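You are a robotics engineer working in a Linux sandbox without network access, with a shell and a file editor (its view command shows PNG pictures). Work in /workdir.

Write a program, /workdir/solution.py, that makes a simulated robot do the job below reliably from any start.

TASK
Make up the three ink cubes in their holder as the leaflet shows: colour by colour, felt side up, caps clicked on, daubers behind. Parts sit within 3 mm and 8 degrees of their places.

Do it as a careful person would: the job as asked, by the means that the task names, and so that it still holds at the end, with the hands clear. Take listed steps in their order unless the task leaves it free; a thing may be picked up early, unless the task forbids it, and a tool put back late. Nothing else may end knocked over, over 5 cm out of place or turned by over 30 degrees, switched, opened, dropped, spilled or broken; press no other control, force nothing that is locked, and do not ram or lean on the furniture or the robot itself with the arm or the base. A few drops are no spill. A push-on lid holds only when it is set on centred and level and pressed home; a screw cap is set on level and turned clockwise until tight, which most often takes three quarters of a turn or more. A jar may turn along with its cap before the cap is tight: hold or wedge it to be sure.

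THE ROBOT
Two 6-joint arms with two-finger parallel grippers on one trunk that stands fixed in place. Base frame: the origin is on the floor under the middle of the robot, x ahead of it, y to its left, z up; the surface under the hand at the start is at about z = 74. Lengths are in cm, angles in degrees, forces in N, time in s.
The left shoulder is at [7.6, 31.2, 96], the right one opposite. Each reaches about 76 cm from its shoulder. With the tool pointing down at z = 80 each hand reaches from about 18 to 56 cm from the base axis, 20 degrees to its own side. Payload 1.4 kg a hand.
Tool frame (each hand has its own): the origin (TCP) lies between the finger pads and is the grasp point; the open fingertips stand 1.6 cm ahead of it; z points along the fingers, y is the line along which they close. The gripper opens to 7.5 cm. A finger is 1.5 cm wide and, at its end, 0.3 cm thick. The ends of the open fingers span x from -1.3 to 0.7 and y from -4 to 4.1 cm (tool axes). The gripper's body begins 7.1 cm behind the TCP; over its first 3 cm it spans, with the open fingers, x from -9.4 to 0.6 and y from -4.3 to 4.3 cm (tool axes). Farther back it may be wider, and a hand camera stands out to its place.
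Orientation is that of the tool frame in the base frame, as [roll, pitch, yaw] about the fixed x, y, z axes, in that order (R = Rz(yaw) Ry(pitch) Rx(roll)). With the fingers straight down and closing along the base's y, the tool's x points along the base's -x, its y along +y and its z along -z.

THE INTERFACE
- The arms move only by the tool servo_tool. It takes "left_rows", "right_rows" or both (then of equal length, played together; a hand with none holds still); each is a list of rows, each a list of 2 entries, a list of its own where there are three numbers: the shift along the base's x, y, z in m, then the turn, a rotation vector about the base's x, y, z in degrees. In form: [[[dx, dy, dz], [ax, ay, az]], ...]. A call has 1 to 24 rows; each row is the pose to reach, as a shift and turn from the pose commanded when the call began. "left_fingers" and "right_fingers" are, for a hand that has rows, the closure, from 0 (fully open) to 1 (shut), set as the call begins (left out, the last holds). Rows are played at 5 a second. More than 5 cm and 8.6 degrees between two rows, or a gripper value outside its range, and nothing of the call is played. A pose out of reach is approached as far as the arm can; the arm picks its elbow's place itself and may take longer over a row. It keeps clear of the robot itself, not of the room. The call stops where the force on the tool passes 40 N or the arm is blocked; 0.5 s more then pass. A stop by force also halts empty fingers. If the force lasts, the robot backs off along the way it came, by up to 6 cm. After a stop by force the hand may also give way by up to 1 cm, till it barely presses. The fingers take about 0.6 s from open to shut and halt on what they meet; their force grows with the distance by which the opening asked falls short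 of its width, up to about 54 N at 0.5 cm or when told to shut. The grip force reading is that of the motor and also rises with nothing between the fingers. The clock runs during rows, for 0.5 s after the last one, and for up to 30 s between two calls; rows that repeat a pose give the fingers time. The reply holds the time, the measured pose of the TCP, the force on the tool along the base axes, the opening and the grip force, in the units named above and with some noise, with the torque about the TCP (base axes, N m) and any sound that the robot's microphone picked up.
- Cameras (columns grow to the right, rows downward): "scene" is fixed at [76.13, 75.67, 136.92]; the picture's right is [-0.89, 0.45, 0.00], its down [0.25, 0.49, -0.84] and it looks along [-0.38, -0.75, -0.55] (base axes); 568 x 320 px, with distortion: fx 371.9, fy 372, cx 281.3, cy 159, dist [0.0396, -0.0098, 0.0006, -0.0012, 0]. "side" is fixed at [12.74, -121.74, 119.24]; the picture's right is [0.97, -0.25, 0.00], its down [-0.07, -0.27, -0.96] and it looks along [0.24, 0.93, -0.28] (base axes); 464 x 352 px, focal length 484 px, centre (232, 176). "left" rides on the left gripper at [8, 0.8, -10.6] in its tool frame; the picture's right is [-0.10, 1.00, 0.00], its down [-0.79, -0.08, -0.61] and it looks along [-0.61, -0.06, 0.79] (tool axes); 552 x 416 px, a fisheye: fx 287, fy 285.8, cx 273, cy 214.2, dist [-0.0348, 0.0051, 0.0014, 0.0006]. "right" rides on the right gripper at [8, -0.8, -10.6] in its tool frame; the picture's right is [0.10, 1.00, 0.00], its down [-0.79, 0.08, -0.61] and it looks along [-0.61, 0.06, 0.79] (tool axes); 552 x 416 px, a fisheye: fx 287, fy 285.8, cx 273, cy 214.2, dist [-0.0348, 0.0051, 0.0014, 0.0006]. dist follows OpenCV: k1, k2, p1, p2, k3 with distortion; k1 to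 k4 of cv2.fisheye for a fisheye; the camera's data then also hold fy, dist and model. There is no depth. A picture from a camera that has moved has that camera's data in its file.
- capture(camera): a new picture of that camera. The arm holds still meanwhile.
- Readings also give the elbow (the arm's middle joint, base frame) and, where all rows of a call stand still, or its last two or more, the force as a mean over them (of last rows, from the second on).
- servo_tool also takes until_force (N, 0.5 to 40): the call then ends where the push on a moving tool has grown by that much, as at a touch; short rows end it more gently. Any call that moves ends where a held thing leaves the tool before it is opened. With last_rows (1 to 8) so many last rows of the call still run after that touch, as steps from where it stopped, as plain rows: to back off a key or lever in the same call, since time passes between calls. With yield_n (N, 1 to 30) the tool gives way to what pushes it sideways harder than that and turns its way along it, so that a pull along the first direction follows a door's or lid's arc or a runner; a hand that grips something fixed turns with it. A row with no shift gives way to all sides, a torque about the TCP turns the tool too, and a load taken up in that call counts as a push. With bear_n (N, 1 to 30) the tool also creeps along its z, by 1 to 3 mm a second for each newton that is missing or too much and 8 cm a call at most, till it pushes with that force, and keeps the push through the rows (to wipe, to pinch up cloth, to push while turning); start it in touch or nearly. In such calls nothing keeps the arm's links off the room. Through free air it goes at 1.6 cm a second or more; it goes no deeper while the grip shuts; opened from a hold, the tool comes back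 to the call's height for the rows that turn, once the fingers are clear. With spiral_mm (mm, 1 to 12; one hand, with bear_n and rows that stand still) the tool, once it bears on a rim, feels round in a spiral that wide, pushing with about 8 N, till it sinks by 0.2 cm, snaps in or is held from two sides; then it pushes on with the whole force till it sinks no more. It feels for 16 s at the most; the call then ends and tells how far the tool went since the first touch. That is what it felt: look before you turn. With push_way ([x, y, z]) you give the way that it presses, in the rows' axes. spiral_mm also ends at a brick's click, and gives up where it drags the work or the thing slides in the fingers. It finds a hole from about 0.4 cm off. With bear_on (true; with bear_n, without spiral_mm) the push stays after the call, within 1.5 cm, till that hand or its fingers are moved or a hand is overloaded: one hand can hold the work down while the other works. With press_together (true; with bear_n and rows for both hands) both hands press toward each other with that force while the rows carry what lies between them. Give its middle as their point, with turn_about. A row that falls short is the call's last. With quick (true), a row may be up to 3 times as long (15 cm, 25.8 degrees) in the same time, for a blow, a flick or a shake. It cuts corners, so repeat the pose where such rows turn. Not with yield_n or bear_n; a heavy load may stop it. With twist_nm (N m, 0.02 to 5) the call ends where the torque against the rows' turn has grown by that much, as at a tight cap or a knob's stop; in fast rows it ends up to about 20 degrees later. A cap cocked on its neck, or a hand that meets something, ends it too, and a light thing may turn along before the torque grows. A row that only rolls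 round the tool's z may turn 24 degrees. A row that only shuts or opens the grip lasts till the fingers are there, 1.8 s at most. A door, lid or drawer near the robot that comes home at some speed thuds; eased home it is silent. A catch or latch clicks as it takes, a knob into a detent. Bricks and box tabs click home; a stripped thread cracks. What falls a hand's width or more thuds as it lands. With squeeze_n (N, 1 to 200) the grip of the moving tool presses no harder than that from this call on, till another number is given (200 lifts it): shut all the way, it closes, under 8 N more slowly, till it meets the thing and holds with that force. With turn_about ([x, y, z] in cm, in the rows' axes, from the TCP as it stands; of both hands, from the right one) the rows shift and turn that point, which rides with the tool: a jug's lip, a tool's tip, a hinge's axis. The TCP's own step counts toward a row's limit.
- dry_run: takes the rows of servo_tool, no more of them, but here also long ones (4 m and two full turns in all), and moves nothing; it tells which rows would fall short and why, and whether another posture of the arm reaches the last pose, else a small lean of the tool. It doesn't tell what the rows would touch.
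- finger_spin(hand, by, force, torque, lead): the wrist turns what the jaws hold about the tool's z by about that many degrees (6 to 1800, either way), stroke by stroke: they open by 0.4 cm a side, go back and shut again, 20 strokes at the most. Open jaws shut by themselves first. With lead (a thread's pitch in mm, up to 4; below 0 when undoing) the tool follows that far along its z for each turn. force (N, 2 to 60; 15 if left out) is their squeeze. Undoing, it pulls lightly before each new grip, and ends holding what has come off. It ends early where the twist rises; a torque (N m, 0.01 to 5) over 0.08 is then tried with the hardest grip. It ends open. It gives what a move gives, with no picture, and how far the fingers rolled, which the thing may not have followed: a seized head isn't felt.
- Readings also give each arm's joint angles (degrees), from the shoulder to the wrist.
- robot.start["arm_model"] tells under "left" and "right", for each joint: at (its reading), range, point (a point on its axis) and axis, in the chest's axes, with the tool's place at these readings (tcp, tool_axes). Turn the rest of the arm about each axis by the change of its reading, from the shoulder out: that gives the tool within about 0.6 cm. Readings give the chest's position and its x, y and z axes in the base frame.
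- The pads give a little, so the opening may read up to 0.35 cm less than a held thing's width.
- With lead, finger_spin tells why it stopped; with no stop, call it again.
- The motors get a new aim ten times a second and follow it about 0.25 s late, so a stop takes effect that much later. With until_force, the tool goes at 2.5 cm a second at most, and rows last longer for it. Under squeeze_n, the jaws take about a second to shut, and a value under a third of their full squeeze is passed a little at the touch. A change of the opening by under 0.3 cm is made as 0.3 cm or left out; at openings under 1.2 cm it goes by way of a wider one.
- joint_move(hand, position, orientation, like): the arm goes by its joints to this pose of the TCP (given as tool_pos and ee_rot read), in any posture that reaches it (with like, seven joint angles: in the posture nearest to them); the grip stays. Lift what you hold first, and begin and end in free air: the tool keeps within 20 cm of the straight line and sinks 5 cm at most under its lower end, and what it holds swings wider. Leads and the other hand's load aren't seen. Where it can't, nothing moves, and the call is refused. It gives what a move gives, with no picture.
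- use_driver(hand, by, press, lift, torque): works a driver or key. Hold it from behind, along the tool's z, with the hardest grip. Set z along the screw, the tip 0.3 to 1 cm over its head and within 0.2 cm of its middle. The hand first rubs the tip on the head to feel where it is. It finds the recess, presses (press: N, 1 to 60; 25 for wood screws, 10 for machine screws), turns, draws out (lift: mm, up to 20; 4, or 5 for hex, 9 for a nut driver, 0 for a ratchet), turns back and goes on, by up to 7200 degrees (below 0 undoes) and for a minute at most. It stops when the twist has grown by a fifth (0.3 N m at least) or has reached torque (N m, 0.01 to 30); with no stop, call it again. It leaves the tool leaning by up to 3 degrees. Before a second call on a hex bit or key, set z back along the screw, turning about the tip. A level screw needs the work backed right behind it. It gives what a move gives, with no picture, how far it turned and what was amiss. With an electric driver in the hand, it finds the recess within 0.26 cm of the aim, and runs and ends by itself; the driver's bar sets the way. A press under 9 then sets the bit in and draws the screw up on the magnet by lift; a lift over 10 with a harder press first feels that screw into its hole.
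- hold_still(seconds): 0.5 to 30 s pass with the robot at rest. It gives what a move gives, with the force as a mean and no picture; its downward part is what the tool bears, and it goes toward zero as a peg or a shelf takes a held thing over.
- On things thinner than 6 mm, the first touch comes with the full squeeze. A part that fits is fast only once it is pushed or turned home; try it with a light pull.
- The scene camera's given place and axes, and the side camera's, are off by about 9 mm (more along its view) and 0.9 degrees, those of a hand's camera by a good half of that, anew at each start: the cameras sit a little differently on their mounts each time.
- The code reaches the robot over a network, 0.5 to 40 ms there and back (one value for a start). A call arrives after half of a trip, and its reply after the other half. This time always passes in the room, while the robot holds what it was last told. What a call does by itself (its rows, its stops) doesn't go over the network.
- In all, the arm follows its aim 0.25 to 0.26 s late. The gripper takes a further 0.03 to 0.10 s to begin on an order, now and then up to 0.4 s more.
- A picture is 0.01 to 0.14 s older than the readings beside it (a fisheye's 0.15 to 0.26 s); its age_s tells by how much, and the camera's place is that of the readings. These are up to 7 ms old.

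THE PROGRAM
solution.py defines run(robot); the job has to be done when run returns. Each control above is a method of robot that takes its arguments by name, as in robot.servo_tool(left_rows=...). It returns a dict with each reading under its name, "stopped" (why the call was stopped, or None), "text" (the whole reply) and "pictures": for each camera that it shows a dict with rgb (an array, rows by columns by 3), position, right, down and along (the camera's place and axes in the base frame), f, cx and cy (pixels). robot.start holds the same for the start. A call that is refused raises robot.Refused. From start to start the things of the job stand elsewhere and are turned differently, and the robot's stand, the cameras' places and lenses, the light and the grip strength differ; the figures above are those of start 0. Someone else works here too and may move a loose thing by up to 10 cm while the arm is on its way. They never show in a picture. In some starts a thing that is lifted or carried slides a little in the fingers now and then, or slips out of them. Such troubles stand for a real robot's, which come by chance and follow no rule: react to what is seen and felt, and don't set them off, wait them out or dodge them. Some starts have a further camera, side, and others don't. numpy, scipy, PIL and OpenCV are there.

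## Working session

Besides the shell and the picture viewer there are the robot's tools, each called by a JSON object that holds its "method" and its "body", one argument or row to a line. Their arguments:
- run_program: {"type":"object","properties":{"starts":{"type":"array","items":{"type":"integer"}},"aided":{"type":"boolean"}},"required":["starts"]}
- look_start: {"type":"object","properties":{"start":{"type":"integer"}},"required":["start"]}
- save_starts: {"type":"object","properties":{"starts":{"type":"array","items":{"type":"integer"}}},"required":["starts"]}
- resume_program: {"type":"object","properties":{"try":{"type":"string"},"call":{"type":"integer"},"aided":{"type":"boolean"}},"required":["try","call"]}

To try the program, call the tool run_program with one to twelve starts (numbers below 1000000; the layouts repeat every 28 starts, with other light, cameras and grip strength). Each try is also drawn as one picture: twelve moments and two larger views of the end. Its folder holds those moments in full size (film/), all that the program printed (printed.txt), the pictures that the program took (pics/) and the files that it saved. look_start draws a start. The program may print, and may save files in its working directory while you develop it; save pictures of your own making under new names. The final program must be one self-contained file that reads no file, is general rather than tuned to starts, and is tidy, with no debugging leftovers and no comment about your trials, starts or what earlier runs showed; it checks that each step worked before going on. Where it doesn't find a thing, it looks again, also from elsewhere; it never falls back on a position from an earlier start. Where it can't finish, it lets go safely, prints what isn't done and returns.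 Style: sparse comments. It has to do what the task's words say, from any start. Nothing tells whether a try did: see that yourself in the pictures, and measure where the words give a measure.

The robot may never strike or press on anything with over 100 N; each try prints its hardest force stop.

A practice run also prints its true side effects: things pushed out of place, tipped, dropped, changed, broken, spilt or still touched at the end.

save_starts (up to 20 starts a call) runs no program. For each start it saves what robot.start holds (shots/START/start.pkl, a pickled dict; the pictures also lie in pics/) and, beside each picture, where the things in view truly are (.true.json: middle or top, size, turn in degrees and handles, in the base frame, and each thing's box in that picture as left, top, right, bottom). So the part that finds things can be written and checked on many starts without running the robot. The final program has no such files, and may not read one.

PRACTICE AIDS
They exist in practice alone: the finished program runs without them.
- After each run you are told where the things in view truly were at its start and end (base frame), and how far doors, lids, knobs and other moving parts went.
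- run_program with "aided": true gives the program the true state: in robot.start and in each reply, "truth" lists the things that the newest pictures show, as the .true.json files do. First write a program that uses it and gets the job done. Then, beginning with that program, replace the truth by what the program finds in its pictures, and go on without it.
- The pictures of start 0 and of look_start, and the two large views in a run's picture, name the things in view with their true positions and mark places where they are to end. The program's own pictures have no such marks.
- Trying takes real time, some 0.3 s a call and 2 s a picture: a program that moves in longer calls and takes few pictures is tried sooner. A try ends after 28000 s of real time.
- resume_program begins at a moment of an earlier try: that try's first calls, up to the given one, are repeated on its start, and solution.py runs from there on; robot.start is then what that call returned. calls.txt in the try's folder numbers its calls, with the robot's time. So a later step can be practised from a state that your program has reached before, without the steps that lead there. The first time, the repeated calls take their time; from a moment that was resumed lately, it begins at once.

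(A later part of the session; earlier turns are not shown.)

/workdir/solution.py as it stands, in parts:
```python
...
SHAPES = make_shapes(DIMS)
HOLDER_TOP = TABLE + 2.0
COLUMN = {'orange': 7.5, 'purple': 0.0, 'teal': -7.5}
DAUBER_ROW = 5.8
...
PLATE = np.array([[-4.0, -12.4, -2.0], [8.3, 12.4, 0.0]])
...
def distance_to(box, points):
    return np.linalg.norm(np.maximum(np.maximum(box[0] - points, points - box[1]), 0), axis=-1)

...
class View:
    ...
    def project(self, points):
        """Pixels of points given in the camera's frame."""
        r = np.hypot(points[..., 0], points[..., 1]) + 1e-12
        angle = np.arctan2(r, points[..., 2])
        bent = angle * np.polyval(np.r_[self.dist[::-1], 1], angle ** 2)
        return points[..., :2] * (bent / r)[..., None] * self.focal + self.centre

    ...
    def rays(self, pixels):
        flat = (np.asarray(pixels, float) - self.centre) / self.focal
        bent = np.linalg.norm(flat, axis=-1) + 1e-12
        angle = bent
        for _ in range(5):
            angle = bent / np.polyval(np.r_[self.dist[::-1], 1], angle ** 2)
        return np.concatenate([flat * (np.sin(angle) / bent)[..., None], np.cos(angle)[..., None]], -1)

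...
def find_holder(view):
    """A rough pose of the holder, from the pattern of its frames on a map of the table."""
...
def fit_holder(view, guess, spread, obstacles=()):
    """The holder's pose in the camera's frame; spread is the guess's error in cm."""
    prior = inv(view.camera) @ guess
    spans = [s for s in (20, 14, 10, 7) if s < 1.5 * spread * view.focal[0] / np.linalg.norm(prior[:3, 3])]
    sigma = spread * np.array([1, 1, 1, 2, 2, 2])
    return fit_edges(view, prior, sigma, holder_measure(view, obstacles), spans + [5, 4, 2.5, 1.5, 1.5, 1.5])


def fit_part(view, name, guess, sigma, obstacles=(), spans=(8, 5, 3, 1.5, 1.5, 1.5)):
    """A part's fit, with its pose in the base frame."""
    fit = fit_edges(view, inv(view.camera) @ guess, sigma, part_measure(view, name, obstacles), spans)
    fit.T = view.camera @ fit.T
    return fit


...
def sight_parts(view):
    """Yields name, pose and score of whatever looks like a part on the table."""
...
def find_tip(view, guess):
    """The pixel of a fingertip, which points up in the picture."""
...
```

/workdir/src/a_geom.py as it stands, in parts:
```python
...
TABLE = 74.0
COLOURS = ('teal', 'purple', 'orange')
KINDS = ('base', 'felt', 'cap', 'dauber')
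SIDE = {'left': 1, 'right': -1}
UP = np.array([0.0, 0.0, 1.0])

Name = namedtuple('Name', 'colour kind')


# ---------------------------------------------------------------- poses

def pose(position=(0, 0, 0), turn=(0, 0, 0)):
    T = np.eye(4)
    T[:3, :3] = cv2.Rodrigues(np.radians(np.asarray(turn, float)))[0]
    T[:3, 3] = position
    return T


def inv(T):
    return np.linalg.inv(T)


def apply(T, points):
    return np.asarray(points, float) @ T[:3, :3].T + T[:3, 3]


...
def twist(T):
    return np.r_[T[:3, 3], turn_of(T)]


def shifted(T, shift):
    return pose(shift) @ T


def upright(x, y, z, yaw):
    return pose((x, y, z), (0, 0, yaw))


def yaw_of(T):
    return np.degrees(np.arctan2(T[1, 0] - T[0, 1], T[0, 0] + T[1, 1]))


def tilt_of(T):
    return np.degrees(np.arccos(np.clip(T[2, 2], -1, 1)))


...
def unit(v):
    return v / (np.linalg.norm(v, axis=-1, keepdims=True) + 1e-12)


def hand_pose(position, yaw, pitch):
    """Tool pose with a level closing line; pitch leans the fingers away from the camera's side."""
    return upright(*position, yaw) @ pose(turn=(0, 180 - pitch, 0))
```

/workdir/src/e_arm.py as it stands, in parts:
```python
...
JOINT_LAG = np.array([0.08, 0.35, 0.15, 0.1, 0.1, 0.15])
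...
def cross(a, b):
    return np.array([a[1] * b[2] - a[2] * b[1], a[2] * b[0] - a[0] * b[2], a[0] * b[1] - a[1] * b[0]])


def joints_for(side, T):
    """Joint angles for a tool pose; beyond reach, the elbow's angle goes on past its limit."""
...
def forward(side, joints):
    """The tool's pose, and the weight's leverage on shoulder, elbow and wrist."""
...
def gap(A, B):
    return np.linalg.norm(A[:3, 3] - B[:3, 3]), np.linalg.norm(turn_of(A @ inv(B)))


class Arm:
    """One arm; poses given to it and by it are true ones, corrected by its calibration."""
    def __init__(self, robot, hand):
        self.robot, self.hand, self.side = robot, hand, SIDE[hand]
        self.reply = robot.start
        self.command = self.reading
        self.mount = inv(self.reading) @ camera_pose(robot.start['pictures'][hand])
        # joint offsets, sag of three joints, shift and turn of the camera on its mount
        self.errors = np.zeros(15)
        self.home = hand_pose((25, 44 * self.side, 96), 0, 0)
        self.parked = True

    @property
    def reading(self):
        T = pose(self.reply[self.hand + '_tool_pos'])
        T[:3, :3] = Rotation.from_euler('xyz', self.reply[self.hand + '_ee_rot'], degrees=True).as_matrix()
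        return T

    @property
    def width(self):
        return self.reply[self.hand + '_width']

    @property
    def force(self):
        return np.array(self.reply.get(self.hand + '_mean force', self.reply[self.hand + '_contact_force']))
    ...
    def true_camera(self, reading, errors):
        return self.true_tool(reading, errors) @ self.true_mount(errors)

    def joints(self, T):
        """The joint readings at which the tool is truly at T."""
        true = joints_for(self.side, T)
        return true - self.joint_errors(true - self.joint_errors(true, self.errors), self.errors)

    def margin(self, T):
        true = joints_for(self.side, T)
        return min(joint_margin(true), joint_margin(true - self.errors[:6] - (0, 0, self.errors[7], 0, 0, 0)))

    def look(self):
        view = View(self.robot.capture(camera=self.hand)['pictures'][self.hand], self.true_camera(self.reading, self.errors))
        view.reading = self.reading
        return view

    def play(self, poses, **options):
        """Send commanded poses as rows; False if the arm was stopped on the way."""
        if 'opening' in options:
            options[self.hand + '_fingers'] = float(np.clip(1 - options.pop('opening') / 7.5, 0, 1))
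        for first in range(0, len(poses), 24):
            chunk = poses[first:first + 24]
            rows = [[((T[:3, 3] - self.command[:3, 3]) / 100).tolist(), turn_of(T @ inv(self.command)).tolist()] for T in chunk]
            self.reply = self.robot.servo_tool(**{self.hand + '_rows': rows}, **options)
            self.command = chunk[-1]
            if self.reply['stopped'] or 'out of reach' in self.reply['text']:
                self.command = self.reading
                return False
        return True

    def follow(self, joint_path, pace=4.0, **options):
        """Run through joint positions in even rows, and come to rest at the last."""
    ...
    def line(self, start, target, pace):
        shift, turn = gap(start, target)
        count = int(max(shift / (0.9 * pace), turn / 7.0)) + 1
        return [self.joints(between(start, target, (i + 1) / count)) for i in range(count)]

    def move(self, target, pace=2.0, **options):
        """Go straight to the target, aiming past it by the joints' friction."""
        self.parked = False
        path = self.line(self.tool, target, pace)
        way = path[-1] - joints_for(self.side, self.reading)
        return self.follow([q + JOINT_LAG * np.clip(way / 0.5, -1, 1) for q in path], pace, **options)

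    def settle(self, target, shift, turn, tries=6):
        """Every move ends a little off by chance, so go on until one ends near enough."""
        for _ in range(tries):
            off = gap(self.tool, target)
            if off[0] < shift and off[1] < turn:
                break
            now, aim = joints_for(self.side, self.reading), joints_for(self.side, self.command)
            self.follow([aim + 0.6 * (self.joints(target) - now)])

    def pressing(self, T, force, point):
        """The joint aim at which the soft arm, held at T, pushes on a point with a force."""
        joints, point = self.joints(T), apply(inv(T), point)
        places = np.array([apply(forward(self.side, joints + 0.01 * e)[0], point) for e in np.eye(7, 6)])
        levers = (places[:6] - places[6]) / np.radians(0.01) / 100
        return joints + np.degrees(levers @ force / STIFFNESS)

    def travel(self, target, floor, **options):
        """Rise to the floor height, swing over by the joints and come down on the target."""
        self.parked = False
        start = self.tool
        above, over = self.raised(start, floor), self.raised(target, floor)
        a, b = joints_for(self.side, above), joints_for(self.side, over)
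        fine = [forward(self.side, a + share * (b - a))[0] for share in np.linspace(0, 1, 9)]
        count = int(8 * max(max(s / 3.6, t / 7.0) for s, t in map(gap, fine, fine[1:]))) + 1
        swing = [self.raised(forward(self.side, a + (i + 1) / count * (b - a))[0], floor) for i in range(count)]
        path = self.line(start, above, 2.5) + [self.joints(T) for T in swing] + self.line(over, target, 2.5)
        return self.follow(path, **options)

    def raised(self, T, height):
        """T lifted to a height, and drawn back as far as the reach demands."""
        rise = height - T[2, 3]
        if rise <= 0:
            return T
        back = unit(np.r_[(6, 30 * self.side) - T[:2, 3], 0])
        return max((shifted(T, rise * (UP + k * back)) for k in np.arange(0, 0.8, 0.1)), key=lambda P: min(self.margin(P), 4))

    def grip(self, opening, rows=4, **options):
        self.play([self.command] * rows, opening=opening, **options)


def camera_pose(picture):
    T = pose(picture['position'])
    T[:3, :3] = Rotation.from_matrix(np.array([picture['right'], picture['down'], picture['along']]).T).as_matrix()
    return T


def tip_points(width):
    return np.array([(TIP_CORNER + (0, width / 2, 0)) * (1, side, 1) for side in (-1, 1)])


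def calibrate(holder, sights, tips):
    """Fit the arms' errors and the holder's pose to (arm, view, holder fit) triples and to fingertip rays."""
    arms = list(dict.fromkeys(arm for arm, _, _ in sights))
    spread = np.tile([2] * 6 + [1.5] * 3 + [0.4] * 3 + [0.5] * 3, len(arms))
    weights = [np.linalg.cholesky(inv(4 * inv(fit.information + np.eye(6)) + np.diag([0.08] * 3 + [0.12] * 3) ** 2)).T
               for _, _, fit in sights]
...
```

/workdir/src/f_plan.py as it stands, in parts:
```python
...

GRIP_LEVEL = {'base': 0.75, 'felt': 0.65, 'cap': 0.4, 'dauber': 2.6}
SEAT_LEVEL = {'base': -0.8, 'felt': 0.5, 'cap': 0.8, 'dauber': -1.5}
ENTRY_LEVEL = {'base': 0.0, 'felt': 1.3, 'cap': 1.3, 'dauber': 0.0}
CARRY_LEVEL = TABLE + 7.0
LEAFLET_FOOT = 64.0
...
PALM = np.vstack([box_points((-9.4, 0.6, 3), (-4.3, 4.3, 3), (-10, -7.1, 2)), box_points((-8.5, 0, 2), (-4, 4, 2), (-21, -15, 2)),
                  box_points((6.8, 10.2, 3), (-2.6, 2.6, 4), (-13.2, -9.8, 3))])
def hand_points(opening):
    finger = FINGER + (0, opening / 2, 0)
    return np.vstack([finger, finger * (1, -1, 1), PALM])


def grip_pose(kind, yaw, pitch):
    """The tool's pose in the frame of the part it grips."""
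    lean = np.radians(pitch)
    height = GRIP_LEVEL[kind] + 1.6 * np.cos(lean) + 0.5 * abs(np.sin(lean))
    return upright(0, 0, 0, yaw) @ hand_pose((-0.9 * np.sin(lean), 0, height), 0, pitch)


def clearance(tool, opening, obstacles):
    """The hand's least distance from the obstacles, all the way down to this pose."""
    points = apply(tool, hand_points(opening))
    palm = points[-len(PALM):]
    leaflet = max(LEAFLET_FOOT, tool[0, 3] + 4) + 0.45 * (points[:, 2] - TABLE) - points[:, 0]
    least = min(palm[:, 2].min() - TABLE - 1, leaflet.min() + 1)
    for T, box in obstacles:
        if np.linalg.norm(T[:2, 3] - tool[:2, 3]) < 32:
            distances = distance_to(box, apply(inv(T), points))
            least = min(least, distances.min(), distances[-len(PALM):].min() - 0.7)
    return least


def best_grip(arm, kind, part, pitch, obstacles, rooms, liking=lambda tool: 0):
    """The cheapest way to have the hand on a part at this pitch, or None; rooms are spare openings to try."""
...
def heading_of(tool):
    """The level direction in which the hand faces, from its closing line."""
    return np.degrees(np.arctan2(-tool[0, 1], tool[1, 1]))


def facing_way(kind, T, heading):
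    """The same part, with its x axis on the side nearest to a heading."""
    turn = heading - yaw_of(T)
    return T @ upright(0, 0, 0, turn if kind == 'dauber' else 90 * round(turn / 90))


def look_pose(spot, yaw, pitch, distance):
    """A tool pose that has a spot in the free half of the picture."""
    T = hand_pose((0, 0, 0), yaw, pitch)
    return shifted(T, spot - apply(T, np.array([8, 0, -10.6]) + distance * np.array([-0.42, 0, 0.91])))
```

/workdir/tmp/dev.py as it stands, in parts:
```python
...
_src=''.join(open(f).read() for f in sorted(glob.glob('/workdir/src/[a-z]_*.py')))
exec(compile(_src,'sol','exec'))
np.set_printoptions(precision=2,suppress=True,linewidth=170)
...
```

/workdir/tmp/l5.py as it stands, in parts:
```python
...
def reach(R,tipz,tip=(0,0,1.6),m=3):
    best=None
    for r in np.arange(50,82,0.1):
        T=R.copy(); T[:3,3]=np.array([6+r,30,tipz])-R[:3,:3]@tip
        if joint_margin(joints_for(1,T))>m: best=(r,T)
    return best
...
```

```bash
cd /workdir && cp -r src tmp/src_v1 && python - <<'E'
import re
p='src/a_geom.py'; s=open(p).read()
s=s.replace('''Name = namedtuple('Name', 'colour kind')
''','''Name = namedtuple('Name', 'colour kind')


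class Trouble(Exception):
    """A step didn't work; the job goes on from the state that is then found."""
''')
open(p,'w').write(s.rstrip('\n')+'\n')

p='src/e_arm.py'; s=open(p).read()
s=s.replace('''        self.home = hand_pose((25, 44 * self.side, 96), 0, 0)
        self.parked = True
''','''        self.foot = np.array([6.0, 30 * self.side, 0])
        self.parked = True
        self.snapped = False
''')
s=s.replace('''    @property
    def force(self):
        return np.array(self.reply.get(self.hand + '_mean force', self.reply[self.hand + '_contact_force']))

''','')
s=s.replace('''            self.command = chunk[-1]
''','''            self.command = chunk[-1]
            self.snapped |= 'snap' in self.reply['text']
''')
a=s.index('    def move(self'); b=s.index('    def settle(')
s=s[:a]+'''    def glide(self, joint_path, pace, **options):
        """Follow a path through free air."""
        self.parked = False
        if not self.follow(joint_path, pace, **options):
            raise Trouble(self.reply['stopped'] or 'a pose was out of reach')
        trace('      gap %.2f %.2f' % gap(self.command, self.reading), level=2)  # dev
        # a stop under load leaves the robot's command off the pose that it reports
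        if gap(self.command, self.reading)[0] > 0.8:
            trace('      RESYNC')  # dev
            self.command = self.reading

    def move(self, target, pace=1.5, **options):
        """Go straight to the target, aiming past it by the joints' friction."""
        path = self.line(self.tool, target, pace)
        way = path[-1] - joints_for(self.side, self.reading)
        self.glide([q + JOINT_LAG * np.clip(way / 0.5, -1, 1) for q in path], pace, **options)

    def rise(self, height, **options):
        self.move(self.raised(self.tool, self.tool[2, 3] + height), **options)

'''+s[b:]
a=s.index('    def settle('); b=s.index('    def pressing(')
s=s[:a]+'''    def reach(self, target, shift, turn, **options):
        """Every move ends a little off by chance, so go on until one ends near enough."""
        self.move(target, 1.0, **options)
        for _ in range(8):
            off = gap(self.tool, target)
            if off[0] < shift and off[1] < turn:
                return
            now, aim = joints_for(self.side, self.reading), joints_for(self.side, self.command)
            self.glide([aim + 0.6 * (self.joints(target) - now)], 1.0)
        trace('      unsettled %.2f %.2f' % gap(self.tool, target))  # dev
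        if gap(self.tool, target)[0] > shift + 0.3:
            raise Trouble('something is in the way')

'''+s[b:]
a=s.index('    def travel('); b=s.index('def camera_pose')
s=s[:a]+'''    def travel(self, target, floor, **options):
        """Rise to the floor height, swing over by the joints and come down on the target."""
        start = self.tool
        above, over = self.raised(start, floor), self.raised(target, floor)
        a, b = joints_for(self.side, above), joints_for(self.side, over)
        fine = [forward(self.side, a + share * (b - a))[0] for share in np.linspace(0, 1, 9)]
        count = int(8 * max(max(s / 3.6, t / 7.0) for s, t in map(gap, fine, fine[1:]))) + 1
        swing = [self.withdrawn(self.raised(forward(self.side, a + share * (b - a))[0], floor))
                 for share in np.linspace(0, 1, count + 1)]
        path = [self.joints(T) for T in swing + [over, over]]
        self.glide(self.line(start, above, 2.5) + path + self.line(over, target, 2.0), 4.0, **options)

    def park(self):
        if not self.parked:
            self.travel(hand_pose((25, 44 * self.side, 96), 0, 0), TABLE + 14)
            self.parked = True

    def outward(self, place):
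        """The level direction from the arm's foot to a place."""
        return unit((place - self.foot) * (1, 1, 0))

    def raised(self, T, height):
        """T lifted to a height, and drawn back as far as the reach demands."""
        rise = height - T[2, 3]
        if rise <= 0:
            return T
        choices = [shifted(T, rise * (UP - k * self.outward(T[:3, 3]))) for k in np.arange(0, 0.8, 0.1)]
        return max(choices, key=lambda P: min(self.margin(P), 4))

    def withdrawn(self, T):
        """T drawn back from where the leaflet may stand."""
        way = self.outward(T[:3, 3])
        return shifted(T, -way * max(past_leaflet(apply(T, hand_points(7.5)), LEAFLET_FOOT), 0) / max(way[0], 0.5))

    def grip(self, opening, rows=4, **options):
        self.play([self.command] * rows, opening=opening, **options)


'''+s[b:]
open(p,'w').write(s)

p='src/f_plan.py'; s=open(p).read()
s=s.replace("""GRIP_LEVEL = {'base': 0.75, 'felt': 0.65, 'cap': 0.4, 'dauber': 2.6}
SEAT_LEVEL = {'base': -0.8, 'felt': 0.5, 'cap': 0.8, 'dauber': -1.5}
ENTRY_LEVEL = {'base': 0.0, 'felt': 1.3, 'cap': 1.3, 'dauber': 0.0}
""","""GRIP_LEVEL = {'base': 0.9, 'felt': 0.85, 'cap': 0.55, 'dauber': 2.6}
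SEAT_LEVEL = {'base': -0.75, 'felt': 0.65, 'cap': 0.9, 'dauber': -0.7}
ENTRY_LEVEL = {'base': 0.0, 'felt': 1.35, 'cap': 1.35, 'dauber': 0.0}
""")
s=s.replace('''def clearance(tool, opening, obstacles):
    """The hand's least distance from the obstacles, all the way down to this pose."""
    points = apply(tool, hand_points(opening))
    palm = points[-len(PALM):]
    leaflet = max(LEAFLET_FOOT, tool[0, 3] + 4) + 0.45 * (points[:, 2] - TABLE) - points[:, 0]
    least = min(palm[:, 2].min() - TABLE - 1, leaflet.min() + 1)
''','''def touch_pose(spot, heading, pitch, roll=0):
    """The tool's pose with the tips of its shut fingers on a spot."""
    T = hand_pose((0, 0, 0), heading, pitch) @ pose(turn=(0, 0, roll))
    return shifted(T, spot - apply(T, (0.4 * np.cos(np.radians(roll)), 0, 1.6)))


def past_leaflet(points, foot):
    """How far points reach through the plane of a leaflet that leans back from its foot."""
    return (points[:, 0] - foot - 0.45 * (points[:, 2] - TABLE)).max()


def clearance(tool, opening, obstacles):
    """The hand's least distance from the obstacles, all the way down to this pose."""
    points = apply(tool, hand_points(opening))
    least = min(points[-len(PALM):, 2].min() - TABLE - 1, 1 - past_leaflet(points, max(LEAFLET_FOOT, tool[0, 3] + 4)))
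''')
s=s.replace('''def facing_way(''','''def bearing(way):
    return np.degrees(np.arctan2(way[1], way[0]))


def facing_way(''')
open(p,'w').write(s)
E
cat > src/g_job.py <<'E'


# ---------------------------------------------------------------- knowing where things are

TABLE_LOOKS = ((62, 8, -25, 22), (36, 8, -25, 0), (66, 26, -10, 25), (55, 42, 10, 12), (34, 36, 0, 0))


class Scene:
    """The holder, the loose parts and the seated ones, as far as the hand cameras have shown them."""

    def __init__(self, arms):
        self.arms = arms
        self.holder = None
        self.loose = {}
        self.seated = set()

    def use(self, arm):
        for other in self.arms:
            if other is not arm:
                other.park()

    def seat(self, name, holder=None):
        holder = self.holder if holder is None else holder
        return holder @ pose((DAUBER_ROW * (name.kind == 'dauber'), COLUMN[name.colour], SEAT_LEVEL[name.kind]))

    def parts(self, but=None, holder=None):
        """Poses and boxes of the parts."""
        poses = {**self.loose, **{name: self.seat(name, holder) for name in self.seated}}
        return [(T, SHAPES[name.kind].box) for name, T in poses.items() if name != but]

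    def obstacles(self, but):
        return self.parts(but) + [(self.holder, PLATE)]

    def look_from(self, arm, tool):
        self.use(arm)
        arm.travel(tool, TABLE + 12, opening=7.5)
        return arm.look()

    def table_looks(self, arm):
        return [look_pose((x, y * arm.side, TABLE), yaw * arm.side, pitch, 33) for x, y, yaw, pitch in TABLE_LOOKS]

    def close_look(self, arm, spot, yaw, least_pitch=0, distances=(23, 30)):
        """A pose from which the arm sees a spot well, or None."""
        poses = (look_pose(spot, yaw, pitch, distance) for distance in distances for pitch in range(least_pitch, 36, 5))
        return next((T for T in poses if arm.margin(T) > 10 and T[2, 3] > TABLE + 9.5
                     and past_leaflet(apply(T, hand_points(7.5)), LEAFLET_FOOT) < 0), None)

    def survey(self):
        """Find the holder, calibrate both arms on it, and find the parts."""
        views, sights, tips = [], [], {}

        def visit(arm, tool):
            view = self.look_from(arm, tool)
            views.append((arm, view))
            known = any(a is arm for a, _, _ in sights)
            guess = self.holder if known else find_holder(view)
            fit = fit_holder(view, guess, 0.7 if known else 1.5)
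            trace('   visit', arm.hand, fit.found, fit.sought, level=2)  # dev
            if fit.found > 120 and fit.share > 0.75:
                sights.append((arm, view, fit))
                self.holder = calibrate(guess if self.holder is None else self.holder, sights, tips)
                return True
            return False

        for arm in self.arms:
            centre = np.array([52, 6 * arm.side, HOLDER_TOP]) if self.holder is None else self.holder[:3, 3] + (2, 0, 0)
            if not any(visit(arm, look_pose(centre + (0, y * arm.side, 0), -20 * arm.side, 12, 34)) for y in (0, 12, -12, 24)):
                raise Trouble('the holder was not found')
            for yaw, pitch in ((35, 15), (0, 25), (0, 0), (-40, 0), (-80, 15)):
                tool = self.close_look(arm, self.holder[:3, 3] + (2, 0, 0), yaw * arm.side, pitch)
                if tool is not None:
                    visit(arm, tool)
            for tool in self.table_looks(arm):
                visit(arm, tool)
            own = [view for a, view in views if a is arm]
            guesses = own[0].project(apply(inv(arm.mount), tip_points(7.5)))
            found = [[p for p in (find_tip(view, guess) for view in own) if p is not None] for guess in guesses]
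            if min(map(len, found)) > 2:
                tips[arm] = own[0].rays([np.median(p, 0) for p in found])
        self.holder = calibrate(self.holder, sights, tips)
        for arm, view in views:
            view.camera = arm.true_camera(view.reading, arm.errors)
        self.loose = self.agreed([view for _, view in views])
        trace('survey', twist(self.holder), len(self.loose), 'sights', [a.hand[0] for a, _, _ in sights].count('l'), len(sights), 'tips', len(tips))  # dev

    def sightings(self, view):
        for name, T, score in sight_parts(view):
            if name not in self.seated and distance_to(PLATE, apply(inv(self.holder), T[:3, 3] + UP)) > 0.3:
                yield name, T, (score - 0.68) * min(30 / np.linalg.norm(T[:3, 3] - view.camera[:3, 3]), 1.5) ** 2

    def agreed(self, views):
        """For each part, the sighting that the pictures back best."""
        seen = [sighting for view in views for sighting in self.sightings(view)]
        ranked = sorted(((weight + sum(w for n, P, w in seen if n == name and gap(P, T)[0] < 1.2), name, T)
                         for name, T, weight in seen), key=lambda row: -row[0])
        parts = {}
        for _, name, T in ranked:
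            if name not in parts and all(gap(T, P)[0] > 2 for P in parts.values()):
                parts[name] = T
        return parts

    def note(self, view):
        """Take over what a picture shows clearly."""
        for name, T, weight in sorted(self.sightings(view), key=lambda sighting: sighting[2]):
            taken = any(gap(T, P)[0] < 2 for other, P in self.loose.items() if other != name)
            if weight > 0.15 and not taken or name not in self.loose and not taken:
                if name not in self.loose or gap(T, self.loose[name])[0] > 1.5: trace('   noted', *name, T[:3, 3], '%.2f' % weight)  # dev
                self.loose[name] = T

    def local_holder(self, view, guess, spread, hiding=()):
        """The holder as this picture shows it, which cancels the arm's error nearby; None if it doesn't."""
        fit = fit_holder(view, guess, spread, self.parts(holder=guess) + list(hiding))
        trace('   holder', fit.found, fit.sought, twist(inv(guess) @ view.camera @ fit.T), level=1 + (fit.share > 0.85 and fit.found > 60))  # dev
        return view.camera @ fit.T if fit.found > 35 and fit.share > 0.7 else None

    def sight(self, arm, name):
        """A close look at a loose part; gives its pose."""
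        view = arm.look()
        self.note(view)
        fit = fit_part(view, name, self.loose[name], (0.6, 0.6, 0.25, 0.5, 0.5, 8), self.obstacles(name))
        trace('   sight', fit.found, fit.sought, twist(inv(self.loose[name]) @ fit.T), level=1 + (fit.share > 0.85))  # dev
        if fit.found < 15 or fit.share < 0.7:
            del self.loose[name]
            raise Trouble('it is not where it was')
        self.loose[name] = upright(*fit.T[:3, 3], yaw_of(fit.T))
        return self.loose[name]

    def search(self, name, near):
        """Look for a part, first where it was last, then all over the table."""
        arms = sorted(self.arms, key=lambda arm: np.linalg.norm(near - arm.foot))
        spot = np.r_[near[:2], TABLE]
        looks = [(arms[0], self.close_look(arms[0], spot, bearing(spot - arms[0].foot) + turn, 0, (28, 36, 44)))
                 for turn in (0, 50, -50)]
        for arm, tool in looks + [(arm, tool) for arm in arms for tool in self.table_looks(arm)]:
            if tool is not None:
                self.note(self.look_from(arm, tool))
                if name in self.loose:
                    return
        raise Trouble('it was not found')

    def seated_offset(self, view, name, holder):
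        """A part's pose relative to its seat, or None if the picture doesn't show it there."""
        seat = self.seat(name, holder)
        guess = seat @ pose((0, 0, 0.1 * (name.kind == 'cap')))
        fit = fit_part(view, name, guess, (0.08, 0.08, 0.15, 1, 1, 1), [(holder, PLATE)], (1.5,) * 4)
        trace('   seated', fit.found, fit.sought, twist(inv(seat) @ fit.T))  # dev
        return inv(seat) @ fit.T if fit.found > 15 and fit.share > 0.5 else None

    def free_spots(self, name):
        """Spots on the table, with the room round them."""
        spots = np.array([(x, y, TABLE) for x in range(28, 62, 2) for y in range(-44, 45, 2)])
        room = np.min([distance_to(box, apply(inv(T), spots + UP)) for T, box in self.obstacles(name)], 0)
        return spots[room > 4], room[room > 4]
E
cat > src/h_job.py <<'E'


# ---------------------------------------------------------------- the job

ORDER = [Name(colour, kind) for kind in KINDS for colour in COLOURS]
SQUEEZE = 30
ATTEMPTS = 12
PRESSES = range(8, 40, 3)
# half width, tilt about each axis, distance kept from the walls, and pull against them (N)
DIP = {'base': (2.0, 5, 0.3, 1.6), 'felt': (1.4, 6, 0.28, 1.2), 'cap': (1.75, 4, -0.17, -1.2), 'dauber': (0.7, 7, 0.25, 1.2)}
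SUNK = {'base': 0.45, 'felt': 0.45, 'cap': 0.33, 'dauber': 0.4}

Route = namedtuple('Route', 'cost arm take put')


class Job:
    def __init__(self, robot):
        self.robot = robot
        self.arms = [Arm(robot, hand) for hand in SIDE]
        self.scene = Scene(self.arms)
        self.arm = self.arms[0]
        self.held = None
        self.last_place = None
        self.clicked = set()

    def use(self, arm):
        self.scene.use(arm)
        self.arm = arm
        return arm

    def done(self, name):
        return name in (self.clicked if name.kind == 'cap' else self.scene.seated)

    # ------------------------------------------------------------ planning

    def seat_grips(self, name):
        """The (arm, pitch, grip) that can seat a part without leaning the hand more than needed."""
        goal = self.scene.seat(name)
        around = [(T, box) for T, box in self.scene.parts(name) if gap(T, goal)[0] > 2]
        grips = [(arm, pitch, best_grip(arm, name.kind, goal, pitch, around, (0.8,), lambda T: abs(heading_of(T)) / 90))
                 for pitch in range(0, 46, 5) for arm in self.arms]
        grips = [choice for choice in grips if choice[2]]
        if not grips:
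            raise Trouble('its seat is out of reach')
        return [choice for choice in grips if choice[1] <= max(30, grips[0][1] + 5)]

    def route(self, name, start, puts):
        """The cheapest way to take a part for one of the (arm, pitch, grip) that put it somewhere, or None."""
        obstacles, routes = self.scene.obstacles(name), []
        for arm, pitch, put in puts:
            take = best_grip(arm, name.kind, start, pitch, obstacles, (1.8, 1.2, 0.7))
            if take:
                routes.append(Route(take.cost + (put.cost if put else 0) + pitch / 15, arm, take, put))
        return min(routes, key=lambda route: route.cost, default=None)

    def staging_grip(self, name, pitch):
        """The grip that sets a part down where it is easy to take for its seat."""
        arm, scene, puts = self.arm, self.scene, self.seat_grips(name)
        seater = min(puts, key=lambda choice: choice[2].cost + choice[1] / 15)[0]
        spots, room = scene.free_spots(name)
        strain = sum(abs(np.linalg.norm((spots - a.foot)[:, :2], axis=1) - 42).clip(5) for a in (arm, seater))
        for spot in spots[np.argsort(strain - 3 * room.clip(0, 8))][:60]:
            goal = upright(*spot, bearing(arm.outward(spot)))
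            put = best_grip(arm, name.kind, goal, pitch, scene.obstacles(name), (1.5,))
            if put and put.cost < 3 and self.route(name, goal, puts):
                return goal, put
        raise Trouble('there is no room to set it down')

    # ------------------------------------------------------------ taking and setting down

    def pick(self, name, route):
        arm, take, scene, shape = self.use(route.arm), route.take, self.scene, SHAPES[name.kind]
        heading, pitch = heading_of(take.tool), 180 - tilt_of(take.tool)
        trace('  pick', arm.hand, take.tool[:3, 3], 'heading %.0f pitch %.0f open %.1f cost %.1f' % (heading, pitch, take.opening, route.cost))  # dev
        arm.travel(arm.raised(take.tool, take.tool[2, 3] + 5), CARRY_LEVEL + 2, opening=7.5)
        for rise in (shape.height - GRIP_LEVEL[name.kind] + 0.8, 0):
            part = facing_way(name.kind, scene.sight(arm, name), heading)
            target = part @ grip_pose(name.kind, 0, pitch)
            shift, turn = gap(target, take.tool)
            if shift > 2.5 or turn > 20 or arm.margin(target) < 2 or clearance(target, take.opening, scene.obstacles(name)) < 0.02:
                raise Trouble('the grip has to be planned anew')
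            arm.reach(arm.raised(target, target[2, 3] + rise), 0.3 if rise else 0.15, 0.8, opening=take.opening)
        arm.grip(0, 6, squeeze_n=SQUEEZE)
        if not self.holds(name):
            arm.grip(take.opening)
            raise Trouble('the grip missed')
        del scene.loose[name]
        self.held = inv(arm.tool) @ upright(*part[:3, 3], heading_of(arm.tool))
        self.held[1, 3] = 0
        arm.rise(4)
        self.feel(name, arm.look(), (0.2, 0.15, 0.12, 0.5, 0.7, 0.8), (8, 5, 3, 1.5, 1.5, 1.5))

    def holds(self, name):
        return abs(self.arm.width + 0.08 - SHAPES[name.kind].width) < 0.3

    def feel(self, name, view, sigma, spans):
        """Measure how the part sits between the fingers, where it may have slid."""
        if not self.holds(name):
            raise Trouble('it slipped out')
        expected = self.arm.tool @ self.held
        kept = fit_part(view, name, expected, sigma, spans=spans)
        slid = fit_part(view, name, expected, (0.5, 0.1, 0.5, 1, 6, 1), spans=(14, 10, 8, 5, 3, 1.5, 1.5, 1.5))
        fit = slid if slid.share > kept.share + 0.1 else kept
        trace('   held', kept.found, kept.sought, twist(inv(expected) @ kept.T), '| slid', slid.found, slid.sought, twist(inv(expected) @ slid.T), 'SLID' * (fit is slid), 'w', self.arm.width, level=1 + (kept.share > 0.85))  # dev
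        if fit.found < 12 or fit.share < 0.65:
            raise Trouble('it sits oddly in the fingers')
        self.held = inv(self.arm.tool) @ fit.T

    def carry(self, goal):
        arm = self.arm
        arm.travel(goal @ inv(self.held), CARRY_LEVEL + inv(self.held)[2, 3])

    def lower(self, name, goal):
        """Put the held part on the table and let go."""
        arm = self.arm
        tool = goal @ inv(self.held)
        arm.reach(shifted(tool, 0.7 * UP), 0.3, 1.0)
        arm.follow([arm.pressing(tool, -1.8 * UP, goal[:3, 3])], 0.4)
        self.scene.loose[name] = upright(*(arm.tool @ self.held)[:2, 3], TABLE, yaw_of(goal))
        self.release(name, 1.5)

    def release(self, name, room):
        arm = self.arm
        arm.follow([arm.joints(arm.tool)], 1)
        arm.grip(SHAPES[name.kind].width + room)
        self.held = None
        arm.rise(4)

    def set_down(self, name):
        for _ in range(3):
            goal, put = self.staging_grip(name, 180 - tilt_of(self.held))
            goal = facing_way(name.kind, goal, heading_of(put.tool))
            trace('  set down', self.arm.hand, goal[:3, 3])  # dev
            self.carry(shifted(goal, 5.5 * UP))
            self.scene.note(self.arm.look())
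            self.scene.loose.pop(name, None)
            if all(distance_to(box, apply(inv(T), goal[:3, 3] + UP)) > 3.2 for T, box in self.scene.obstacles(name)):
                return self.lower(name, goal)
        raise Trouble('there is no room to set it down')

    def drag(self, name):
        """Draw a part that no grip fits to a better place, under a fingertip."""
        scene, shape = self.scene, SHAPES[name.kind]
        start, obstacles = scene.loose[name], scene.obstacles(name)
        arm = self.use(min(self.arms, key=lambda arm: np.linalg.norm(start[:3, 3] - arm.foot)))
        heading, top = bearing(arm.outward(start[:3, 3])), 1.5 if name.kind == 'base' else shape.height
        roll = -90 * np.sign(start[1, 3])
        attitudes = [(pitch, 0) for pitch in range(5, 26, 5)] + [(pitch, roll) for pitch in range(30, 61, 3)]
        for attitude in attitudes:
            tool = touch_pose(apply(start, top * UP), heading, *attitude)
            if arm.margin(tool) > 14 and clearance(tool, 0, obstacles) > 0.3:
                break
        else:
            raise Trouble('it is out of reach')
        trace('  drag', arm.hand, start[:3, 3], attitude)  # dev
        arm.travel(arm.raised(tool, tool[2, 3] + 4), CARRY_LEVEL + 2, opening=0)
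        start = scene.sight(arm, name)
        spot = apply(start, top * UP)
        if np.linalg.norm(spot - apply(tool, 1.6 * UP)) > 3:
            raise Trouble('it has moved')
        shift = self.drag_way(name, touch_pose(spot, heading, *attitude))
        trace('   by', shift)  # dev
        arm.reach(touch_pose(spot + 0.9 * UP, heading, *attitude), 0.25, 1.0)
        stops = [spot + share * shift for share in np.linspace(0, 1, 8)]
        path = [arm.pressing(touch_pose(stop, heading, *attitude), -2.0 * UP, stop) for stop in stops]
        arm.follow(path[:1], 0.4)
        arm.follow(path, 0.6)
        arm.follow([arm.joints(arm.tool)], 1)
        scene.loose[name] = shifted(start, shift)
        arm.rise(5)
        scene.note(arm.look())

    def drag_way(self, name, tool):
        """The shortest clear shift after which a part can be taken, or else the one that brings it nearest."""
        arm, start, obstacles = self.arm, self.scene.loose[name], self.scene.obstacles(name)
        ways = []
        for length in (3, 5, 7, 9):
            for turn in range(-60, 61, 20) if arm.margin(tool) < 30 else range(-180, 180, 30):
                shift = -length * upright(0, 0, 0, turn)[:3, :3] @ arm.outward(start[:3, 3])
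                steps = np.outer(np.linspace(0.3, 1, 4), shift)
                room = min(distance_to(box, apply(inv(T), start[:3, 3] + UP + steps)).min() for T, box in obstacles)
                if room > 0.7 * SHAPES[name.kind].width and all(clearance(shifted(tool, step), 0, obstacles) > 0.3 for step in steps):
                    route = self.route(name, shifted(start, shift), [(arm, pitch, None) for pitch in range(0, 41, 10)])
                    ways.append((route.cost if route else 20 + shift @ arm.outward(start[:3, 3]), shift))
        if not ways:
            raise Trouble('it is hemmed in')
        return min(ways, key=lambda way: way[0])[1]

    # ------------------------------------------------------------ seating

    def seat(self, name, put):
        arm, scene, shape = self.arm, self.scene, SHAPES[name.kind]
        holder, depth = scene.holder, ENTRY_LEVEL[name.kind] - SEAT_LEVEL[name.kind]

        def seat():
            return facing_way(name.kind, scene.seat(name, holder), heading_of(put.tool))

        def bearings(view, spread):
            found = scene.local_holder(view, holder, spread, [(arm.tool @ self.held, shape.box)])
            if found is None:
                raise Trouble('the holder is not seen well')
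            return found

        trace('  seat', arm.hand, 'heading %.0f margin %.0f' % (heading_of(put.tool), arm.margin(put.tool)), 'tip', '%.2f' % apply(inv(self.held), (0.5, 0, 1.6))[2])  # dev
        self.carry(shifted(seat(), (depth + 2.2) * UP))
        arm.snapped = False
        for _ in range(3):
            view = arm.look()
            self.feel(name, view, (0.05, 0.05, 0.05, 0.3, 0.3, 0.3), (1.5,) * 3)
            holder = bearings(view, 0.6)
            self.insert(name, seat(), depth)
            holder = bearings(arm.look(), 0.3)
            offset = inv(seat()) @ arm.tool @ self.held
            trace('   sunk', twist(offset))  # dev
            if not self.holds(name):
                raise Trouble('it slipped out')
            if offset[2, 3] < SUNK[name.kind] and tilt_of(offset) < 3.5 or arm.snapped:
                break
            arm.follow([arm.joints(arm.tool)], 1)
            arm.move(shifted(seat(), (depth + 2.2) * UP) @ inv(self.held))
        else:
            raise Trouble('it does not go in')
        self.release(name, 0.8)
        view = arm.look()
        scene.seated.add(name)
        holder = scene.local_holder(view, holder, 0.3)
        if holder is None or scene.seated_offset(view, name, holder) is None:
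            trace('   DOUBT')  # dev
        if arm.snapped:
            self.clicked.add(name)

    def insert(self, name, seat, depth):
        """Dip one corner into the opening, draw it against two walls, and stand the part up as it sinks."""
        arm, (half, tilt, inset, pull) = self.arm, DIP[name.kind]
        square = inv(seat) @ self.scene.holder
        way = square[:3, :3] @ np.r_[np.sign(apply(inv(self.scene.holder), arm.foot)[:2]), 0]

        def tool_at(inset, level, tilt):
            part = pose(way * (half - inset) + level * UP, tilt * cross(UP, way)) @ pose(-way * half)
            return seat @ part @ inv(self.held)

        def push(*steps):
            path = [arm.pressing(tool_at(*place), seat[:3, :3] @ (way * side - UP * down), apply(seat, place[1] * UP))
                    for *place, side, down in steps]
            if not arm.follow(path, 0.5):
                raise Trouble(arm.reply['stopped'] or 'its seat is out of reach')
            trace('      push', twist(inv(seat) @ arm.tool @ self.held), 'corner', apply(inv(seat) @ arm.tool @ self.held, way * half) - way * half - (0, 0, depth), level=2)  # dev

        arm.reach(tool_at(inset, depth + 0.3, tilt), 0.12, 0.6)
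        push((inset, depth - 0.2, tilt, 0, 1.2))
        push((0, depth - 0.3, tilt, pull, 1.5))
        push((0, max(depth - 0.55, 0), tilt / 2, pull, 2.5), (0, 0, 0, pull / 2, 3), (0, 0, 0, 0, 4))

    def press(self, name):
        """Push a cap home with the shut fingers."""
        scene, height = self.scene, SHAPES['cap'].height
        spot = apply(scene.seat(name), height * UP)
        choices = [(pitch - 6 * (arm is self.arm), arm, bearing(arm.outward(spot)), pitch)
                   for arm in self.arms for pitch in range(8, 45, 3)]
        _, arm, heading, pitch = min((c for c in choices if c[1].margin(touch_pose(spot, *c[2:])) > 20), key=lambda c: c[0])
        self.use(arm)
        trace('  press', arm.hand, 'pitch', pitch)  # dev
        arm.travel(touch_pose(spot + 3 * UP, heading, pitch), CARRY_LEVEL + 1, opening=0)
        view = arm.look()
        holder = scene.local_holder(view, scene.holder, 0.6)
        if holder is None:
            raise Trouble('the holder is not seen well')
        scene.seated_offset(view, name, holder)
        spot = apply(scene.seat(name, holder), (height + 0.2) * UP)
        tool = touch_pose(spot, heading, pitch)
        arm.reach(shifted(tool, 0.4 * UP), 0.2, 0.8)
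        arm.snapped = False
        arm.follow([arm.pressing(tool, -2 * UP, spot)], 0.4)
        for force in PRESSES:
            going = arm.follow([arm.pressing(tool, -force * UP, spot)], 1.0)
            trace('      force', force, arm.reply[arm.hand + '_contact_force'], twist(inv(tool) @ arm.tool), level=1 + (going and not arm.snapped))  # dev
            if arm.snapped or not going:
                break
        arm.follow([arm.joints(shifted(tool, 0.5 * UP))], 2)
        arm.rise(3)
        arm.move(shifted(tool, 3 * UP))
        view = arm.look()
        holder = scene.local_holder(view, holder, 0.3)
        offset = None if holder is None else scene.seated_offset(view, name, holder)
        if not arm.snapped and (offset is None or offset[2, 3] > 0.08):
            raise Trouble('it did not click')
        self.clicked.add(name)

    # ------------------------------------------------------------ the whole

    def advance(self, name):
        """Take the next step that brings a part toward its seat."""
        scene = self.scene
        if self.held is not None:
            self.set_down(name)
        elif name in scene.seated:
            self.press(name)
        elif name not in scene.loose:
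            scene.search(name, self.last_place)
        else:
            self.last_place = scene.loose[name][:3, 3]
            route = self.route(name, scene.loose[name], self.seat_grips(name))
            fetch = route or self.route(name, scene.loose[name], [(arm, pitch, None) for arm in self.arms for pitch in range(0, 46, 5)])
            if not fetch:
                return self.drag(name)
            self.pick(name, fetch)
            if route:
                self.seat(name, route.put)

    def recover(self, name):
        """Get the hand clear after a step that went wrong."""
        arm = self.arm
        if self.held is not None and not self.holds(name):
            self.last_place = (arm.tool @ self.held)[:3, 3]
            self.held = None
        if not arm.parked and arm.tool[2, 3] < CARRY_LEVEL + 2:
            arm.follow([arm.joints(arm.raised(arm.tool, arm.tool[2, 3] + 3))], 1)
            arm.command = arm.reading

    def install(self, name):
        self.last_place = self.scene.holder[:3, 3]
        for _ in range(ATTEMPTS):
            if self.done(name):
                break
            try:
                self.advance(name)
            except (Trouble, self.robot.Refused) as trouble:
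                print(f'{name.colour} {name.kind}: {trouble}')
                trace('  TROUBLE', trouble)  # dev
                self.recover(name)
                if 'not found' in str(trouble): break  # dev

    def work(self):
        self.scene.survey()
        for name in ORDER:
            trace(*name)  # dev
            self.install(name)
            if not self.done(name):
                break
        for arm in self.arms:
            arm.park()
        left = [f'{name.colour} {name.kind}' for name in ORDER if not self.done(name)]
        if left:
            print('Not done:', ', '.join(left))


def run(robot):
    Job(robot).work()
E
git mv 2>/dev/null; mv src/g_job.py src/g_scene.py
cat > tmp/devwrap.py <<'E'


import pickle, time, traceback, io
np.set_printoptions(precision=2, suppress=True, linewidth=200, floatmode='fixed')
_run = run
_TRACE = []; _LOG = []
def trace(*a, level=1):
    b = io.StringIO(); print(*a, file=b, end=''); _TRACE.append('%s%4d %s' % ('.' if level > 1 else ' ', len(_LOG) - 1, b.getvalue()))
class _Rec:
    def __init__(s, robot):
        s.robot = robot; s.start = robot.start; s.Refused = robot.Refused; _LOG.append(('start', {}, robot.start))
    def __getattr__(s, n):
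        def f(**k):
            r = getattr(s.robot, n)(**k)
            _LOG.append((n, k, r))
            if n != 'capture':
                ex = [l for l in r['text'].split('\n') if l and not l.startswith(('t:', 'left_', 'right_', 'chest', 'left joints', 'right joints', 'stops so far', 'stopped in'))]
                if ex or r['stopped']: trace('  !!', r['stopped'], ex)
            return r
        return f
def run(robot):
    del _TRACE[:], _LOG[:]
    rec = _Rec(robot); t0 = time.process_time()
    try: _run(rec)
    except Exception: print(traceback.format_exc()); trace(traceback.format_exc())
    print('calls', len(_LOG), 'pics', sum(l[0] == 'capture' for l in _LOG), 'cpu %.0f' % (time.process_time() - t0))
    if not getattr(robot, 'fake', False):
        pickle.dump(_LOG, open('log.pkl', 'wb')); open('trace.txt', 'w').write('\n'.join(_TRACE) + '\n')
E
cat > build.sh <<'E'
#!/bin/bash
cd /workdir
if [ "$1" = final ]; then cat src/[a-z]_*.py | grep -v '# dev$' > solution.py; else cat src/[a-z]_*.py $1 tmp/devwrap.py > solution.py; fi
python -c "import ast;ast.parse(open('/workdir/solution.py').read())" && wc -l solution.py
E
sed -i "s/^exec(compile(_src,'sol','exec'))/exec(compile(_src,'sol','exec'))\ndef trace(*a,level=1): pass/" tmp/dev.py
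./build.sh; python -m pyflakes solution.py 2>&1 | head; df -h /workdir | tail -1; du -sh runs/011_start0
```

```text
1414 solution.py
python3.13: No module named pyflakes
/dev/vda        252G  2.0G   80G   3% /
98M	runs/011_start0
```

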